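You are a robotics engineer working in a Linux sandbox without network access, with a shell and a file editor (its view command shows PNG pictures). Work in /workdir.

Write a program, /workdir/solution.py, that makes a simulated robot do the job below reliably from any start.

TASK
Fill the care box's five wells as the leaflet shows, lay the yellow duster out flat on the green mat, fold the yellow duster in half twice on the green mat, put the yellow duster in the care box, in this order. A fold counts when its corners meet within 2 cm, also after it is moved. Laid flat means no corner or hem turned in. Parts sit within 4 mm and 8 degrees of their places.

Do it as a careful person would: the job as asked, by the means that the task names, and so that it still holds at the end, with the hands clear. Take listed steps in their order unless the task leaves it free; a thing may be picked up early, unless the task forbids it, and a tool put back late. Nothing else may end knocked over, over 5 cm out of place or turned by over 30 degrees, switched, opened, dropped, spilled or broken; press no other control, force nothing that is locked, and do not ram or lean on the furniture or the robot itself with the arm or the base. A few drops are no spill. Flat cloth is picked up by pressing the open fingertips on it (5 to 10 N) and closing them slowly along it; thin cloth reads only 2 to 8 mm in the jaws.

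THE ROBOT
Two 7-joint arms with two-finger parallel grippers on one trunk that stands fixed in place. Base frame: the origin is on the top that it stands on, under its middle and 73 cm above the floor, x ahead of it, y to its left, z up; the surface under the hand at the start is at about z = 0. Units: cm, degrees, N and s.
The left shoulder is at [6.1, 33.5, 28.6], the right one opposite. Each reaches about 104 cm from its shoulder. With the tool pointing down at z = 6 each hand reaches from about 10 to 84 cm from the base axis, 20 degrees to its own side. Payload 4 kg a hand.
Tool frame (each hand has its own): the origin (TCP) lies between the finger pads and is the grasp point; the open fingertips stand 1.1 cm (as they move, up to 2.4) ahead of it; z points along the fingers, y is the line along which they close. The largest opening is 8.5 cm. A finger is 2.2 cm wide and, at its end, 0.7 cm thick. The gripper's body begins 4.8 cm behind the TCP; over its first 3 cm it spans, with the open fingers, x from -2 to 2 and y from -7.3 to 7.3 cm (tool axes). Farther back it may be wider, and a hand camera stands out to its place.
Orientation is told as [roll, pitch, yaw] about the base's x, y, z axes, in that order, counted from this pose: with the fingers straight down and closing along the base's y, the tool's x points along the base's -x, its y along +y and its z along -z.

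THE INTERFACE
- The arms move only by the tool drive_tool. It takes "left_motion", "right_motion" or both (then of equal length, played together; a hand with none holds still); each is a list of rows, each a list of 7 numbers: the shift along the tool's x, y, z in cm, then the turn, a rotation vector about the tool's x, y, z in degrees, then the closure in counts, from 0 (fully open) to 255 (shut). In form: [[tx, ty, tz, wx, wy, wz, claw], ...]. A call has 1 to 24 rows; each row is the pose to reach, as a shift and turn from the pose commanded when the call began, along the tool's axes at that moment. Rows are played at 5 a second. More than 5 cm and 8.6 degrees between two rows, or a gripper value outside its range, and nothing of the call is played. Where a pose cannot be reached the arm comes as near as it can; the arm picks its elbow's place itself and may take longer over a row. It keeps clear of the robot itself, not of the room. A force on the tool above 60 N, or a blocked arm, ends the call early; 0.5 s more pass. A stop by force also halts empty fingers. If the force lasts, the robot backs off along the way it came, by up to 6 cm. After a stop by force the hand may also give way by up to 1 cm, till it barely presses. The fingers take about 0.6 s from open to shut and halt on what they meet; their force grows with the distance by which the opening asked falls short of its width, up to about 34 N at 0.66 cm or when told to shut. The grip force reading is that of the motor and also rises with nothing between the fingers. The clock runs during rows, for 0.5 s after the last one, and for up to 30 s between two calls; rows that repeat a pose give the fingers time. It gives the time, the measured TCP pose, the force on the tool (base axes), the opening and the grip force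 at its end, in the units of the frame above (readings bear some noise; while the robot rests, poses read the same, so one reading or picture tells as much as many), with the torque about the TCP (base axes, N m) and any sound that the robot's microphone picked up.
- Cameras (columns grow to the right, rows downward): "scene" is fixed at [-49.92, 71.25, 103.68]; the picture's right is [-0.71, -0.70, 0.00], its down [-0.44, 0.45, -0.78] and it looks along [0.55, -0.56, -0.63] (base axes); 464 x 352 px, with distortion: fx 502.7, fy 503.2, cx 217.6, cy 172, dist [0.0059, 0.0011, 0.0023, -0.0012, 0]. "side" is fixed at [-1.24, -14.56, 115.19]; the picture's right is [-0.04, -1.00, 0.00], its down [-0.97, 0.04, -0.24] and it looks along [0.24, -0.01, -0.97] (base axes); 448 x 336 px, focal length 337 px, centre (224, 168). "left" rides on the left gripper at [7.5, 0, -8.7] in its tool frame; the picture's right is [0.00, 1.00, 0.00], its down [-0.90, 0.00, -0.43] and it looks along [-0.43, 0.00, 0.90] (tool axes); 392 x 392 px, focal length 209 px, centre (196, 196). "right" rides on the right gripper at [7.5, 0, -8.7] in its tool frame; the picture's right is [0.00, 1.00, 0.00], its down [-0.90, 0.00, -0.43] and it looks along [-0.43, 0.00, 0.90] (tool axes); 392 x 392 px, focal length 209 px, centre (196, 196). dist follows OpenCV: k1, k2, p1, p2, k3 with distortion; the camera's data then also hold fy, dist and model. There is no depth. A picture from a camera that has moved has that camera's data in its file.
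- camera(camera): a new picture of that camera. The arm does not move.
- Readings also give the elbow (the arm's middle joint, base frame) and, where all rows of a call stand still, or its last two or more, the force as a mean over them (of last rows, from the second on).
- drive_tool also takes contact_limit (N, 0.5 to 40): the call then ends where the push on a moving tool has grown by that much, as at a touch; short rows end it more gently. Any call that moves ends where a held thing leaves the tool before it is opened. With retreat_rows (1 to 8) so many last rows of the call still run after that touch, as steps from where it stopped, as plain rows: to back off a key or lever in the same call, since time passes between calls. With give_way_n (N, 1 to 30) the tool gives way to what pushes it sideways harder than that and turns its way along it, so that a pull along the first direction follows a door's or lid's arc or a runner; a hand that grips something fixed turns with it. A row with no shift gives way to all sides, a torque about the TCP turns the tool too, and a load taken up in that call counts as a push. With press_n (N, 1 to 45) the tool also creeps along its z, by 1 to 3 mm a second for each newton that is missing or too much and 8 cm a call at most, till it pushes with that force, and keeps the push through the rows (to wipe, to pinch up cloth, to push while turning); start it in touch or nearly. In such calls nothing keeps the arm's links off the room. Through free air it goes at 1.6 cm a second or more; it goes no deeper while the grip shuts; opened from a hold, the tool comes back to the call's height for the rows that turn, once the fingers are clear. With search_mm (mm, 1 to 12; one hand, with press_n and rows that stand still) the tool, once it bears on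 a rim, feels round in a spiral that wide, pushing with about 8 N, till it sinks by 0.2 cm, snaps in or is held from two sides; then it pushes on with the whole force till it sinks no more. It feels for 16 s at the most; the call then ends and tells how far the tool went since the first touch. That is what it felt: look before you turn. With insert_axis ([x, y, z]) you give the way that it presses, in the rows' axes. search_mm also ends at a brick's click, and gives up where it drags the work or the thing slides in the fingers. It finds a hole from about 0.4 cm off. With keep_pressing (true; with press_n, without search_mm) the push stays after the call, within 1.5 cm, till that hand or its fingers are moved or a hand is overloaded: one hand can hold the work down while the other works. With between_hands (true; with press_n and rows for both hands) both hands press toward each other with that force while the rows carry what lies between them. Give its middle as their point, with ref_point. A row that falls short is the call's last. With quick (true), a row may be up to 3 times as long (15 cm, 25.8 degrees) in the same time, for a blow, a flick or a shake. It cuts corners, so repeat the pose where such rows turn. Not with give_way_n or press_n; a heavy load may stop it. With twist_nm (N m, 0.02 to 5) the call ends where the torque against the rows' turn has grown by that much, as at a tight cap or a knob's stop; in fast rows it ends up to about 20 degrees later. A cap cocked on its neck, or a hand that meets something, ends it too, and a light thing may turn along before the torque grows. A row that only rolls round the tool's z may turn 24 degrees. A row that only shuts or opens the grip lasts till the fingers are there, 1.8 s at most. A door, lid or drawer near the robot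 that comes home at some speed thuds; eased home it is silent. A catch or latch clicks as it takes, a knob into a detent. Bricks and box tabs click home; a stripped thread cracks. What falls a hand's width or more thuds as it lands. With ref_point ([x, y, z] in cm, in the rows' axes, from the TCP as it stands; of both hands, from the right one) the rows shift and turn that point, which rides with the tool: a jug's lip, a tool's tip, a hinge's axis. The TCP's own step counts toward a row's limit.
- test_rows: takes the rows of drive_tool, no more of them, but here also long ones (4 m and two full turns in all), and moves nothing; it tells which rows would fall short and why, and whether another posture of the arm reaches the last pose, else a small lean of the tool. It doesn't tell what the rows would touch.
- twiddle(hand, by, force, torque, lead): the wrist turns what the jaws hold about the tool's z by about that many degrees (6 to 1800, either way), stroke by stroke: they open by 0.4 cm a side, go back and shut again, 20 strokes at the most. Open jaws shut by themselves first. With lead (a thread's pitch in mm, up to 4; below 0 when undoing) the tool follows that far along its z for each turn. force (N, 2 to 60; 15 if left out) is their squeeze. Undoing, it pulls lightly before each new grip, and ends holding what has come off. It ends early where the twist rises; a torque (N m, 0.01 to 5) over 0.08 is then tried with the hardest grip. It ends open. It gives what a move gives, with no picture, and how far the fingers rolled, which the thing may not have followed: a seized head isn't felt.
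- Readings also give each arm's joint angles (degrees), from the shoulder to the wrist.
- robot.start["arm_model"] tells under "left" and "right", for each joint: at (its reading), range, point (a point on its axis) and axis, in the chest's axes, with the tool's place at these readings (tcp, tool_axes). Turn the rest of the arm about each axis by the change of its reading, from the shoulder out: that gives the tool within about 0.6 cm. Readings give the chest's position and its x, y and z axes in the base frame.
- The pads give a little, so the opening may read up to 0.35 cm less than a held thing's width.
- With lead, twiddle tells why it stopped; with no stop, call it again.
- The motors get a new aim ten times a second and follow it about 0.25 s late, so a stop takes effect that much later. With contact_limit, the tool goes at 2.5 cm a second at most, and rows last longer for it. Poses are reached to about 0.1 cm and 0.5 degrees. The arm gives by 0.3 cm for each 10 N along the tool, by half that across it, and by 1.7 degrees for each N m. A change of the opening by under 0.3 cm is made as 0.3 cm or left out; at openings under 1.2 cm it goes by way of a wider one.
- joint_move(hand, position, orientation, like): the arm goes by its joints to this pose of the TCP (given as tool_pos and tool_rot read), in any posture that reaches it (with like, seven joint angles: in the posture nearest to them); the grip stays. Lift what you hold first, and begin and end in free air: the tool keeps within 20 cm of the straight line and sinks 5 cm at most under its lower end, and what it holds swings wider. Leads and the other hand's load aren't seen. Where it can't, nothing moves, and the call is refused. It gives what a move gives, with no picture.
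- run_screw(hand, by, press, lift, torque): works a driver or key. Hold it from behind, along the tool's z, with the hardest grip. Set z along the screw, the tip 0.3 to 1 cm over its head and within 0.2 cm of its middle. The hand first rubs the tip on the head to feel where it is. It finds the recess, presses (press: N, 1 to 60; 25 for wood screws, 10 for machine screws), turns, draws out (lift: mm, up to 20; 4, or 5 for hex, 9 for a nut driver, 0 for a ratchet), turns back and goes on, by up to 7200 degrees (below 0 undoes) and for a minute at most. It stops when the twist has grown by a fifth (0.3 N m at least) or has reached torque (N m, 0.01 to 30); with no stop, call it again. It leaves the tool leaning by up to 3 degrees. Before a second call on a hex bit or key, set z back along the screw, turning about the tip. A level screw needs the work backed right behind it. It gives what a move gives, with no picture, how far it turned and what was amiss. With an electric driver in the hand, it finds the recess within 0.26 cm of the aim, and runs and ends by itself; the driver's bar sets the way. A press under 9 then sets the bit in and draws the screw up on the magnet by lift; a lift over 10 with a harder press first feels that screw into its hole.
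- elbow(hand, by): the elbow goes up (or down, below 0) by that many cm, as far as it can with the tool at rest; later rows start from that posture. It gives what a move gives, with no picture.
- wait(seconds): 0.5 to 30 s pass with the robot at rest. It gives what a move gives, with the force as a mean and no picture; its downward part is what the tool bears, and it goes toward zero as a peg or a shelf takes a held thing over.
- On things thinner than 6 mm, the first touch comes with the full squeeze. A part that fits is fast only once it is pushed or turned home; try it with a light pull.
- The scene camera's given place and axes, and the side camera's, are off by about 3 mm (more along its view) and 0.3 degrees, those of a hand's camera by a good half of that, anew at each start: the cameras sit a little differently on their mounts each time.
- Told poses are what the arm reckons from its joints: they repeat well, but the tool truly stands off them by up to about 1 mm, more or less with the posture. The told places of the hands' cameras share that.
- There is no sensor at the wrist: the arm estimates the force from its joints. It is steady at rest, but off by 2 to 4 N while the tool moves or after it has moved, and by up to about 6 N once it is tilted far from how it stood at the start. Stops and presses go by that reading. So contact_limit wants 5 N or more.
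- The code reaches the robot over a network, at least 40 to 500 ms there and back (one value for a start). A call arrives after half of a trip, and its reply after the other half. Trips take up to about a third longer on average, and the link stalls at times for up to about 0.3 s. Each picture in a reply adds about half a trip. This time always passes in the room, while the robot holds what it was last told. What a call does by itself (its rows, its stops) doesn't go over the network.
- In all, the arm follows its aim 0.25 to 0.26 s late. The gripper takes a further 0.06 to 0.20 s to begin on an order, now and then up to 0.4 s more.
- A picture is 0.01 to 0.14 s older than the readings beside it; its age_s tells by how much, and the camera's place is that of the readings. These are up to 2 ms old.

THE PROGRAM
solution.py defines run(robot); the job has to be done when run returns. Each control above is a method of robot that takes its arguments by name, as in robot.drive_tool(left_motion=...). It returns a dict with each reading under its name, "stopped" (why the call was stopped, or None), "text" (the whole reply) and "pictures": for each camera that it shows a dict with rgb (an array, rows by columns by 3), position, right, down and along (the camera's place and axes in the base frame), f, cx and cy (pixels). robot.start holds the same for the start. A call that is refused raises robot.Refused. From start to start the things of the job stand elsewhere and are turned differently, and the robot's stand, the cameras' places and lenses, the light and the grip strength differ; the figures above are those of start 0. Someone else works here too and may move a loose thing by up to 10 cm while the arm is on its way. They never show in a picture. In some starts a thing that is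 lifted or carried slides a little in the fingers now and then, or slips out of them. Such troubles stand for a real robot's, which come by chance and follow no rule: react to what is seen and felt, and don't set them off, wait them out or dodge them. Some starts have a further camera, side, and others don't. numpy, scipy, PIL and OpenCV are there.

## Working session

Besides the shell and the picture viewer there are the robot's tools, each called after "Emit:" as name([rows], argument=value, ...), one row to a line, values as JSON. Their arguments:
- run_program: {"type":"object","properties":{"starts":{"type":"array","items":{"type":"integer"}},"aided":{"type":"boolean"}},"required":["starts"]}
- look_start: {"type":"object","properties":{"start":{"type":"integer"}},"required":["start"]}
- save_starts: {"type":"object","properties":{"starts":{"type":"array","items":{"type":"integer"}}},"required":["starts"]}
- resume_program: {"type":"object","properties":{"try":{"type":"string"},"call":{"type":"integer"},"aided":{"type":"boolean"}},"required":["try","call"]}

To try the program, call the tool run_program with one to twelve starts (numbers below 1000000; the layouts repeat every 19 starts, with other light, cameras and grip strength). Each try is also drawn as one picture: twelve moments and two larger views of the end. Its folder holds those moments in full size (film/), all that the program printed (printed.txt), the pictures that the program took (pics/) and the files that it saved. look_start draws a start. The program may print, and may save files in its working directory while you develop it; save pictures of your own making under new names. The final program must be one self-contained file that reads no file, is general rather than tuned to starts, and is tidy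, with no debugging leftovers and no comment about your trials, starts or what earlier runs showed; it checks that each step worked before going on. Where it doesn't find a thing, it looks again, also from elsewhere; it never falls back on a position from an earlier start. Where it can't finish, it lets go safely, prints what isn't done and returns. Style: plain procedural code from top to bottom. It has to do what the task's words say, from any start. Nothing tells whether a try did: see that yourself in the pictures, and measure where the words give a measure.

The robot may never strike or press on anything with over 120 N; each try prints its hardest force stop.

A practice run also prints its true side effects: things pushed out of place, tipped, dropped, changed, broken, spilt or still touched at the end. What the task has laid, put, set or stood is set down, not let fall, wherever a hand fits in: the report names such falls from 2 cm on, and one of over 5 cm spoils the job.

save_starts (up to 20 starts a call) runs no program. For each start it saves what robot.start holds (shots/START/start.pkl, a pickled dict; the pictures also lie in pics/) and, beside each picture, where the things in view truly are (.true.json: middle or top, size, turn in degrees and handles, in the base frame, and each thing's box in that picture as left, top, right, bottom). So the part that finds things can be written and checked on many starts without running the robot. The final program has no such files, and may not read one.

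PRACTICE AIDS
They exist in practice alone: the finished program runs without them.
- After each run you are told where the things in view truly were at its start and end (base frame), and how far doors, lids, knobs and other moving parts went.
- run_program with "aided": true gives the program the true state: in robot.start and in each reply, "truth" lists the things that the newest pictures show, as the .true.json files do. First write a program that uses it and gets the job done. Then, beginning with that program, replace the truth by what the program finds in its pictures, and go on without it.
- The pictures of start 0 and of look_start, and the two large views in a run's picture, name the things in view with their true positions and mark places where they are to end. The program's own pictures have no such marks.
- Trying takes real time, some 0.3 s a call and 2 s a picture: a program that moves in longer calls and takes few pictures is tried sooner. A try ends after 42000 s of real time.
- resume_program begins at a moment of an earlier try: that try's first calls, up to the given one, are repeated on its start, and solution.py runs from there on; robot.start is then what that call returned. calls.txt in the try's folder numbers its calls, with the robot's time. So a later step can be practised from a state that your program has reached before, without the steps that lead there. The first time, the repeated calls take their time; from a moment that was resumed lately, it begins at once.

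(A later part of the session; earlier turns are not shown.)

Emit:
run_program(starts=[38,39,40,41,42,43,44,45,47,48,51,55], aided=true)

```text
start 38: the program ran to its end; ended at 397 s after 179 calls; force stops 0; side effects: none; picture: runs/044_start38/film.png
truly, at the start (base frame, cm): oak oil bottle middle [14.6, -15.5, 5.3], turned 42.0 degrees; beeswax jar middle [5.4, -23.9, 2.4], turned 27.0 degrees; green touch-up pot middle [17.6, -32.7, 2.8], turned -34.0 degrees; blue touch-up pot middle [14.8, -26.2, 2.8], turned -96.0 degrees; cork block middle [22.5, -16.8, 3.5], turned 106.0 degrees; yellow duster middle [39.3, 41.0, 1.8], its own corners [[46.8, 43.2, 0.1], [38.9, 39.1, 1.3], [25.6, 41.4, 0.1], [42.1, 50.7, 0.1]], 30% lying open; green mat top [39.5, 8.5, 0.2], turned -90.0 degrees; care box top [44.1, -28.5, 0.8], turned -90.0 degrees; care box middle [41.0, -28.5, 1.8], turned -90.0 degrees; care leaflet middle [65.4, -34.0, 13.3], turned -90.0 degrees
truly, at the end (base frame, cm): oak oil bottle middle [14.6, -15.5, 5.3], turned 42.0 degrees; beeswax jar middle [5.4, -23.9, 2.4], turned 27.0 degrees; green touch-up pot middle [17.6, -32.7, 2.8], turned -34.0 degrees; blue touch-up pot middle [14.8, -26.2, 2.8], turned -96.0 degrees; cork block middle [22.5, -16.8, 3.5], turned 106.0 degrees; yellow duster middle [44.4, 3.8, 0.9], its own corners [[33.4, 6.4, 0.8], [38.5, 10.8, 2.5], [42.6, 15.3, 0.3], [35.7, 9.7, 0.3]], 31% lying open; green mat top [39.5, 8.5, 0.2], turned -90.0 degrees; care box top [44.1, -28.5, 0.8], turned -90.0 degrees; care box middle [41.0, -28.5, 1.8], turned -90.0 degrees

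start 39: the program ran to its end; ended at 346 s after 162 calls; force stops 0; side effects: none; picture: runs/044_start39/film.png
truly, at the start (base frame, cm): oak oil bottle middle [6.6, -23.9, 5.3], turned -45.0 degrees; beeswax jar middle [13.6, -23.2, 2.4], turned -16.0 degrees; green touch-up pot middle [10.3, -12.3, 2.8], turned -127.0 degrees; blue touch-up pot middle [21.2, -28.5, 2.8], turned -79.0 degrees; cork block middle [22.1, -17.3, 3.5], turned -139.0 degrees; yellow duster middle [32.5, 42.0, 1.8], its own corners [[41.5, 45.8, 0.1], [32.3, 39.0, 0.1], [19.2, 40.4, 0.1], [35.4, 51.7, 0.1]], 33% lying open; green mat top [39.5, 13.5, 0.2], turned -90.0 degrees; care box top [44.1, -23.5, 0.8], turned -90.0 degrees; care box middle [41.0, -23.5, 1.8], turned -90.0 degrees; care leaflet middle [65.4, -29.0, 13.3], turned -90.0 degrees
truly, at the end (base frame, cm): oak oil bottle middle [6.6, -23.9, 5.3], turned -45.0 degrees; beeswax jar middle [13.6, -23.2, 2.4], turned -16.0 degrees; green touch-up pot middle [10.3, -12.3, 2.8], turned -127.0 degrees; blue touch-up pot middle [21.2, -28.5, 2.8], turned -79.0 degrees; cork block middle [22.1, -17.3, 3.5], turned -139.0 degrees; yellow duster middle [43.7, -23.0, 1.2], its own corners [[36.4, -15.1, 1.2], [37.1, -15.4, 0.9], [37.1, -14.9, 1.0], [36.8, -15.0, 1.1]], 27% lying open; green mat top [39.5, 13.5, 0.2], turned -90.0 degrees; care box top [44.1, -23.5, 0.8], turned -90.0 degrees; care box middle [41.0, -23.5, 1.8], turned -90.0 degrees; care leaflet middle [65.4, -29.0, 13.3], turned -90.0 degrees

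start 40: the program ran to its end; ended at 369 s after 149 calls; force stops 0; side effects: none; picture: runs/044_start40/film.png
truly, at the start (base frame, cm): oak oil bottle middle [4.2, -15.2, 5.3], turned 3.0 degrees; beeswax jar middle [20.5, -6.7, 2.4], turned -96.0 degrees; green touch-up pot middle [11.3, 6.7, 2.8], turned -121.0 degrees; blue touch-up pot middle [10.2, -4.6, 2.8], turned 34.0 degrees; cork block middle [19.7, -15.2, 3.5], turned -5.0 degrees; yellow duster middle [36.1, 59.7, 1.5], its own corners [[44.3, 60.2, 0.1], [35.4, 55.1, 0.1], [23.3, 60.9, 0.1], [39.6, 67.0, -4.5]], 32% lying open; green mat top [39.5, 23.5, 0.2], turned -90.0 degrees; care box top [44.1, -13.5, 0.8], turned -90.0 degrees; care box middle [41.0, -13.5, 1.8], turned -90.0 degrees; care leaflet middle [65.4, -19.0, 13.3], turned -90.0 degrees
truly, at the end (base frame, cm): oak oil bottle middle [4.2, -15.2, 5.3], turned 3.0 degrees; beeswax jar middle [20.5, -6.7, 2.4], turned -96.0 degrees; green touch-up pot middle [11.3, 6.7, 2.8], turned -121.0 degrees; blue touch-up pot middle [10.2, -4.6, 2.8], turned 34.0 degrees; cork block middle [19.7, -15.2, 3.5], turned -5.0 degrees; yellow duster middle [45.7, 20.2, 0.7], its own corners [[35.6, 25.4, 0.9], [37.2, 27.1, 0.8], [44.9, 31.3, 0.3], [44.9, 31.5, 0.5]], 32% lying open; green mat top [39.5, 23.5, 0.2], turned -90.0 degrees; care box top [44.1, -13.5, 0.8], turned -90.0 degrees; care box middle [41.0, -13.5, 1.8], turned -90.0 degrees

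start 41: the program ran to its end; ended at 310 s after 141 calls; force stops 0; side effects: none; picture: runs/044_start41/film.png
truly, at the start (base frame, cm): oak oil bottle middle [14.6, -27.8, 5.3], turned -8.0 degrees; beeswax jar middle [27.3, -42.5, 2.4], turned 67.0 degrees; green touch-up pot middle [13.8, 6.9, 2.8], turned -33.0 degrees; blue touch-up pot middle [17.2, -8.5, 2.8], turned 113.0 degrees; cork block middle [16.9, -20.5, 3.5], turned -62.0 degrees; yellow duster middle [32.2, 60.8, 1.7], its own corners [[40.6, 66.2, 0.1], [33.2, 57.7, 0.2], [18.6, 56.3, 0.1], [33.5, 67.2, -4.9]], 30% lying open; green mat top [39.5, 23.5, 0.2], turned -90.0 degrees; care box top [44.1, -13.5, 0.8], turned -90.0 degrees; care box middle [41.0, -13.5, 1.8], turned -90.0 degrees; care leaflet middle [65.4, -19.0, 13.3], turned -90.0 degrees
truly, at the end (base frame, cm): oak oil bottle middle [14.6, -27.8, 5.3], turned -8.0 degrees; beeswax jar middle [27.3, -42.5, 2.4], turned 67.0 degrees; green touch-up pot middle [13.8, 6.9, 2.8], turned -33.0 degrees; blue touch-up pot middle [17.2, -8.5, 2.8], turned 113.0 degrees; cork block middle [16.9, -20.5, 3.5], turned -62.0 degrees; yellow duster middle [43.6, -13.4, 1.2], its own corners [[36.2, -6.6, 0.9], [35.9, -6.1, 1.4], [35.7, -5.6, 1.1], [36.8, -5.5, 1.0]], 26% lying open; green mat top [39.5, 23.5, 0.2], turned -90.0 degrees; care box top [44.1, -13.5, 0.8], turned -90.0 degrees; care box middle [41.0, -13.5, 1.8], turned -90.0 degrees; care leaflet middle [65.4, -19.0, 13.3], turned -90.0 degrees

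start 42: the program ran to its end; ended at 443 s after 206 calls; force stops 0; side effects: none; picture: runs/044_start42/film.png
truly, at the start (base frame, cm): oak oil bottle middle [8.3, -6.4, 5.3], turned -131.0 degrees; beeswax jar middle [24.4, -23.1, 2.4], turned 80.0 degrees; green touch-up pot middle [20.0, 1.1, 2.8], turned -134.0 degrees; blue touch-up pot middle [14.3, -14.5, 2.8], turned -64.0 degrees; cork block middle [8.1, 13.3, 3.5], turned -71.0 degrees; yellow duster middle [31.9, 61.7, 1.8], its own corners [[38.9, 64.1, 0.1], [30.9, 62.0, 0.1], [19.3, 60.1, 0.1], [34.8, 71.3, 0.1]], 30% lying open; green mat top [39.5, 33.5, 0.2], turned -90.0 degrees; care box top [44.1, -3.5, 0.8], turned -90.0 degrees; care box middle [41.0, -3.5, 1.8], turned -90.0 degrees; care leaflet middle [65.4, -9.0, 13.3], turned -90.0 degrees
truly, at the end (base frame, cm): oak oil bottle middle [8.3, -6.4, 5.3], turned -131.0 degrees; beeswax jar middle [24.4, -23.1, 2.4], turned 80.0 degrees; green touch-up pot middle [20.0, 1.1, 2.8], turned -134.0 degrees; blue touch-up pot middle [14.3, -14.5, 2.8], turned -64.0 degrees; cork block middle [8.1, 13.3, 3.5], turned -71.0 degrees; yellow duster middle [24.3, 24.2, 1.5], its own corners [[36.9, 25.4, 5.2], [14.0, 21.7, 2.0], [18.0, 38.3, 0.3], [27.3, 25.8, 1.1]], 34% lying open; green mat top [39.5, 33.5, 0.2], turned -90.0 degrees; care box top [44.1, -3.5, 0.8], turned -90.0 degrees; care box middle [41.0, -3.5, 1.8], turned -90.0 degrees; care leaflet middle [65.4, -9.0, 13.3], turned -90.0 degrees
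Not done: fill the wells, lay the duster out flat, fold it twice, put it in the box (time).

start 43: the program ran to its end; ended at 453 s after 224 calls; force stops 0; side effects: none; picture: runs/044_start43/film.png
truly, at the start (base frame, cm): oak oil bottle middle [23.9, -24.0, 5.3], turned 55.0 degrees; beeswax jar middle [20.0, 6.2, 2.4], turned -49.0 degrees; green touch-up pot middle [22.3, -9.0, 2.8], turned 164.0 degrees; blue touch-up pot middle [11.6, -13.8, 2.8], turned 58.0 degrees; cork block middle [15.7, -24.3, 3.5], turned -144.0 degrees; yellow duster middle [37.6, 67.9, 1.8], its own corners [[46.4, 68.8, 0.1], [36.5, 67.8, 0.3], [23.8, 70.0, 0.1], [43.3, 73.4, 0.1]], 29% lying open; green mat top [39.5, 33.5, 0.2], turned -90.0 degrees; care box top [44.1, -3.5, 0.8], turned -90.0 degrees; care box middle [41.0, -3.5, 1.8], turned -90.0 degrees; care leaflet middle [65.4, -9.0, 13.3], turned -90.0 degrees
truly, at the end (base frame, cm): oak oil bottle middle [23.9, -24.0, 5.3], turned 55.0 degrees; beeswax jar middle [20.0, 6.2, 2.4], turned -49.0 degrees; green touch-up pot middle [22.3, -9.0, 2.8], turned 164.0 degrees; blue touch-up pot middle [11.6, -13.8, 2.8], turned 58.0 degrees; cork block middle [15.7, -24.3, 3.5], turned -144.0 degrees; yellow duster middle [47.5, 37.0, 0.5], its own corners [[61.0, 21.3, 0.1], [31.5, 28.4, 0.3], [33.2, 52.3, 0.3], [63.6, 50.6, 0.1]], 89% lying open; green mat top [39.5, 33.5, 0.2], turned -90.0 degrees; care box top [44.1, -3.5, 0.8], turned -90.0 degrees; care box middle [41.0, -3.5, 1.8], turned -90.0 degrees; care leaflet middle [65.4, -9.0, 13.3], turned -90.0 degrees
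Not done: fill the wells, lay the duster out flat, fold it twice, put it in the box (time).

start 44: the program ran to its end; ended at 378 s after 162 calls; force stops 0; side effects: none; picture: runs/044_start44/film.png
truly, at the start (base frame, cm): oak oil bottle middle [22.8, -27.4, 5.3], turned -136.0 degrees; beeswax jar middle [5.6, -11.6, 2.4], turned 79.0 degrees; green touch-up pot middle [1.1, -20.2, 2.8], turned 138.0 degrees; blue touch-up pot middle [39.3, -42.7, 2.8], turned 47.0 degrees; cork block middle [9.5, 2.5, 3.5], turned -35.0 degrees; yellow duster middle [27.6, 51.5, 1.4], its own corners [[35.0, 56.0, 0.1], [27.0, 50.6, 0.4], [15.2, 47.2, 0.1], [29.1, 56.9, -5.9]], 30% lying open; green mat top [39.5, 13.5, 0.2], turned -90.0 degrees; care box top [44.1, -23.5, 0.8], turned -90.0 degrees; care box middle [41.0, -23.5, 1.8], turned -90.0 degrees; care leaflet middle [65.4, -29.0, 13.3], turned -90.0 degrees
truly, at the end (base frame, cm): oak oil bottle middle [22.8, -27.4, 5.3], turned -136.0 degrees; beeswax jar middle [5.6, -11.6, 2.4], turned 79.0 degrees; green touch-up pot middle [1.1, -20.2, 2.8], turned 138.0 degrees; blue touch-up pot middle [39.3, -42.7, 2.8], turned 47.0 degrees; cork block middle [9.5, 2.5, 3.5], turned -35.0 degrees; yellow duster middle [43.8, -23.3, 1.2], its own corners [[36.9, -15.4, 1.0], [36.8, -15.8, 0.9], [37.0, -15.4, 1.8], [37.2, -15.1, 1.9]], 26% lying open; green mat top [39.5, 13.5, 0.2], turned -90.0 degrees; care box top [44.1, -23.5, 0.8], turned -90.0 degrees; care box middle [41.0, -23.5, 1.8], turned -90.0 degrees; care leaflet middle [65.4, -29.0, 13.3], turned -90.0 degrees

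start 45: the program ran to its end; ended at 320 s after 148 calls; force stops 0; side effects: none; picture: runs/044_start45/film.png
truly, at the start (base frame, cm): oak oil bottle middle [13.2, -15.5, 5.3], turned -144.0 degrees; beeswax jar middle [20.5, -39.7, 2.4], turned -94.0 degrees; green touch-up pot middle [22.1, -25.7, 2.8], turned -173.0 degrees; blue touch-up pot middle [19.7, -11.7, 2.8], turned 8.0 degrees; cork block middle [36.1, -39.4, 3.5], turned -93.0 degrees; yellow duster middle [33.1, 50.7, 1.7], its own corners [[40.7, 51.5, 0.1], [32.2, 49.3, 1.0], [19.3, 51.5, 0.1], [38.0, 54.9, 1.2]], 27% lying open; green mat top [39.5, 13.5, 0.2], turned -90.0 degrees; care box top [44.1, -23.5, 0.8], turned -90.0 degrees; care leaflet middle [65.4, -29.0, 13.3], turned -90.0 degrees; care box middle [41.0, -23.5, 1.8], turned -90.0 degrees
truly, at the end (base frame, cm): oak oil bottle middle [13.2, -15.5, 5.3], turned -144.0 degrees; beeswax jar middle [20.5, -39.7, 2.4], turned -94.0 degrees; green touch-up pot middle [22.1, -25.7, 2.8], turned -173.0 degrees; blue touch-up pot middle [19.7, -11.7, 2.8], turned 8.0 degrees; cork block middle [36.1, -39.4, 3.5], turned -93.0 degrees; yellow duster middle [43.3, -23.1, 1.3], its own corners [[34.0, -19.5, 3.1], [37.1, -17.9, 1.1], [36.3, -15.0, 1.1], [35.9, -15.1, 2.2]], 28% lying open; green mat top [39.5, 13.5, 0.2], turned -90.0 degrees; care box top [44.1, -23.5, 0.8], turned -90.0 degrees; care box middle [41.0, -23.5, 1.8], turned -90.0 degrees; care leaflet middle [65.4, -29.0, 13.3], turned -90.0 degrees

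start 47: the program ran to its end; ended at 1399 s after 866 calls; force stops 0; side effects: none; picture: runs/044_start47/film.png
truly, at the start (base frame, cm): oak oil bottle middle [6.3, -22.3, 5.3], turned -80.0 degrees; beeswax jar middle [11.0, -4.2, 2.4], turned -41.0 degrees; green touch-up pot middle [10.7, 20.4, 2.8], turned -115.0 degrees; blue touch-up pot middle [14.9, -25.3, 2.8], turned 20.0 degrees; cork block middle [10.5, 5.3, 3.5], turned -165.0 degrees; yellow duster middle [27.5, 65.2, 1.4], its own corners [[35.3, 69.5, 0.1], [26.4, 64.6, 0.1], [16.3, 64.1, 0.1], [29.7, 72.5, -4.5]], 32% lying open; green mat top [34.5, 28.5, 0.2], turned -90.0 degrees; care box top [39.1, -8.5, 0.8], turned -90.0 degrees; care box middle [36.0, -8.5, 1.8], turned -90.0 degrees; care leaflet middle [60.4, -14.0, 13.3], turned -90.0 degrees
truly, at the end (base frame, cm): oak oil bottle middle [6.3, -22.3, 5.3], turned -80.0 degrees; beeswax jar middle [11.0, -4.2, 2.4], turned -41.0 degrees; green touch-up pot middle [10.7, 20.4, 2.8], turned -115.0 degrees; blue touch-up pot middle [14.9, -25.3, 2.8], turned 20.0 degrees; cork block middle [10.5, 5.3, 3.5], turned -165.0 degrees; yellow duster middle [42.0, 25.5, 1.1], its own corners [[30.7, 32.1, 0.4], [42.3, 34.0, 0.3], [45.1, 33.8, 0.3], [32.4, 32.1, 0.3]], 34% lying open; green mat top [34.5, 28.5, 0.2], turned -90.0 degrees; care box top [39.1, -8.5, 0.8], turned -90.0 degrees; care box middle [36.0, -8.5, 1.8], turned -90.0 degrees; care leaflet middle [60.4, -14.0, 13.3], turned -90.0 degrees

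start 48: the program ran to its end; ended at 499 s after 232 calls; force stops 0; side effects: none; picture: runs/044_start48/film.png
truly, at the start (base frame, cm): oak oil bottle middle [21.7, -25.6, 5.3], turned 153.0 degrees; beeswax jar middle [1.5, 11.4, 2.4], turned 41.0 degrees; green touch-up pot middle [10.1, 10.2, 2.8], turned 60.0 degrees; blue touch-up pot middle [6.2, -9.4, 2.8], turned -155.0 degrees; cork block middle [17.7, 5.9, 3.5], turned 155.0 degrees; yellow duster middle [38.0, 67.2, 1.8], its own corners [[43.8, 71.5, 0.1], [37.9, 66.5, 0.3], [25.7, 63.7, 0.1], [36.2, 77.9, -0.3]], 31% lying open; green mat top [39.5, 33.5, 0.2], turned -90.0 degrees; care box top [44.1, -3.5, 0.8], turned -90.0 degrees; care box middle [41.0, -3.5, 1.8], turned -90.0 degrees; care leaflet middle [65.4, -9.0, 13.3], turned -90.0 degrees
truly, at the end (base frame, cm): oak oil bottle middle [21.7, -25.6, 5.3], turned 153.0 degrees; beeswax jar middle [1.5, 11.4, 2.4], turned 41.0 degrees; green touch-up pot middle [10.1, 10.2, 2.8], turned 60.0 degrees; blue touch-up pot middle [6.2, -9.4, 2.8], turned -155.0 degrees; cork block middle [17.7, 5.9, 3.5], turned 155.0 degrees; yellow duster middle [44.8, -3.6, 1.2], its own corners [[37.8, 4.6, 2.5], [38.2, 4.1, 1.4], [38.5, 4.6, 1.4], [38.2, 4.4, 2.1]], 26% lying open; green mat top [39.5, 33.5, 0.2], turned -90.0 degrees; care box top [44.1, -3.5, 0.8], turned -90.0 degrees; care box middle [41.0, -3.5, 1.8], turned -90.0 degrees; care leaflet middle [65.4, -9.0, 13.3], turned -90.0 degrees

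start 51: the program ran to its end; ended at 445 s after 181 calls; force stops 0; side effects: none; picture: runs/044_start51/film.png
truly, at the start (base frame, cm): oak oil bottle middle [35.3, -44.0, 5.3], turned -168.0 degrees; beeswax jar middle [4.9, -15.7, 2.4], turned -130.0 degrees; green touch-up pot middle [17.3, -11.8, 2.8], turned 87.0 degrees; blue touch-up pot middle [0.1, -23.7, 2.8], turned 130.0 degrees; cork block middle [17.7, -23.7, 3.5], turned 18.0 degrees; yellow duster middle [29.3, 51.0, 1.7], its own corners [[36.3, 57.5, 0.1], [29.7, 48.1, 0.1], [17.6, 46.9, 0.1], [28.9, 61.1, 0.1]], 31% lying open; green mat top [34.5, 18.5, 0.2], turned -90.0 degrees; care box top [39.1, -18.5, 0.8], turned -90.0 degrees; care leaflet middle [60.4, -24.0, 13.3], turned -90.0 degrees; care box middle [36.0, -18.5, 1.8], turned -90.0 degrees
truly, at the end (base frame, cm): oak oil bottle middle [35.3, -44.0, 5.3], turned -168.0 degrees; beeswax jar middle [4.9, -15.7, 2.4], turned -130.0 degrees; green touch-up pot middle [17.3, -11.8, 2.8], turned 87.0 degrees; blue touch-up pot middle [0.1, -23.7, 2.8], turned 130.0 degrees; cork block middle [17.7, -23.7, 3.5], turned 18.0 degrees; yellow duster middle [41.2, 20.9, 0.4], its own corners [[25.3, 34.6, 1.2], [26.1, 5.0, 0.3], [55.6, 5.8, 0.3], [56.3, 36.7, 0.4]], 92% lying open; green mat top [34.5, 18.5, 0.2], turned -90.0 degrees; care box top [39.1, -18.5, 0.8], turned -90.0 degrees; care box middle [36.0, -18.5, 1.8], turned -90.0 degrees; care leaflet middle [60.4, -24.0, 13.3], turned -90.0 degrees
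Not done: fill the wells, lay the duster out flat, fold it twice, put it in the box (time).

start 55: the program ran to its end; ended at 431 s after 210 calls; force stops 0; side effects: none; picture: runs/044_start55/film.png
truly, at the start (base frame, cm): oak oil bottle middle [7.0, -8.1, 5.3], turned 6.0 degrees; beeswax jar middle [22.0, -36.8, 2.4], turned -178.0 degrees; green touch-up pot middle [0.6, -24.5, 2.8], turned -6.0 degrees; blue touch-up pot middle [11.0, 6.1, 2.8], turned 116.0 degrees; cork block middle [18.5, -16.0, 3.5], turned -6.0 degrees; yellow duster middle [31.4, 52.7, 1.6], its own corners [[38.8, 55.0, 0.1], [31.0, 49.8, 0.1], [16.7, 51.7, 0.1], [34.4, 62.8, -0.2]], 31% lying open; green mat top [39.5, 18.5, 0.2], turned -90.0 degrees; care box top [44.1, -18.5, 0.8], turned -90.0 degrees; care box middle [41.0, -18.5, 1.8], turned -90.0 degrees; care leaflet middle [65.4, -24.0, 13.3], turned -90.0 degrees
truly, at the end (base frame, cm): oak oil bottle middle [7.0, -8.1, 5.3], turned 6.0 degrees; beeswax jar middle [22.0, -36.8, 2.4], turned -178.0 degrees; green touch-up pot middle [0.6, -24.5, 2.8], turned -6.0 degrees; blue touch-up pot middle [11.0, 6.1, 2.8], turned 116.0 degrees; cork block middle [18.5, -16.0, 3.5], turned -6.0 degrees; yellow duster middle [38.5, 13.6, 0.5], its own corners [[25.5, -3.2, 0.1], [23.0, 28.2, 0.3], [54.1, 27.8, 0.4], [50.2, 2.5, 0.3]], 89% lying open; green mat top [39.5, 18.5, 0.2], turned -90.0 degrees; care box top [44.1, -18.5, 0.8], turned -90.0 degrees; care box middle [41.0, -18.5, 1.8], turned -90.0 degrees; care leaflet middle [65.4, -24.0, 13.3], turned -90.0 degrees
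Not done: fill the wells, lay the duster out flat, fold it twice, put it in the box (time).
```

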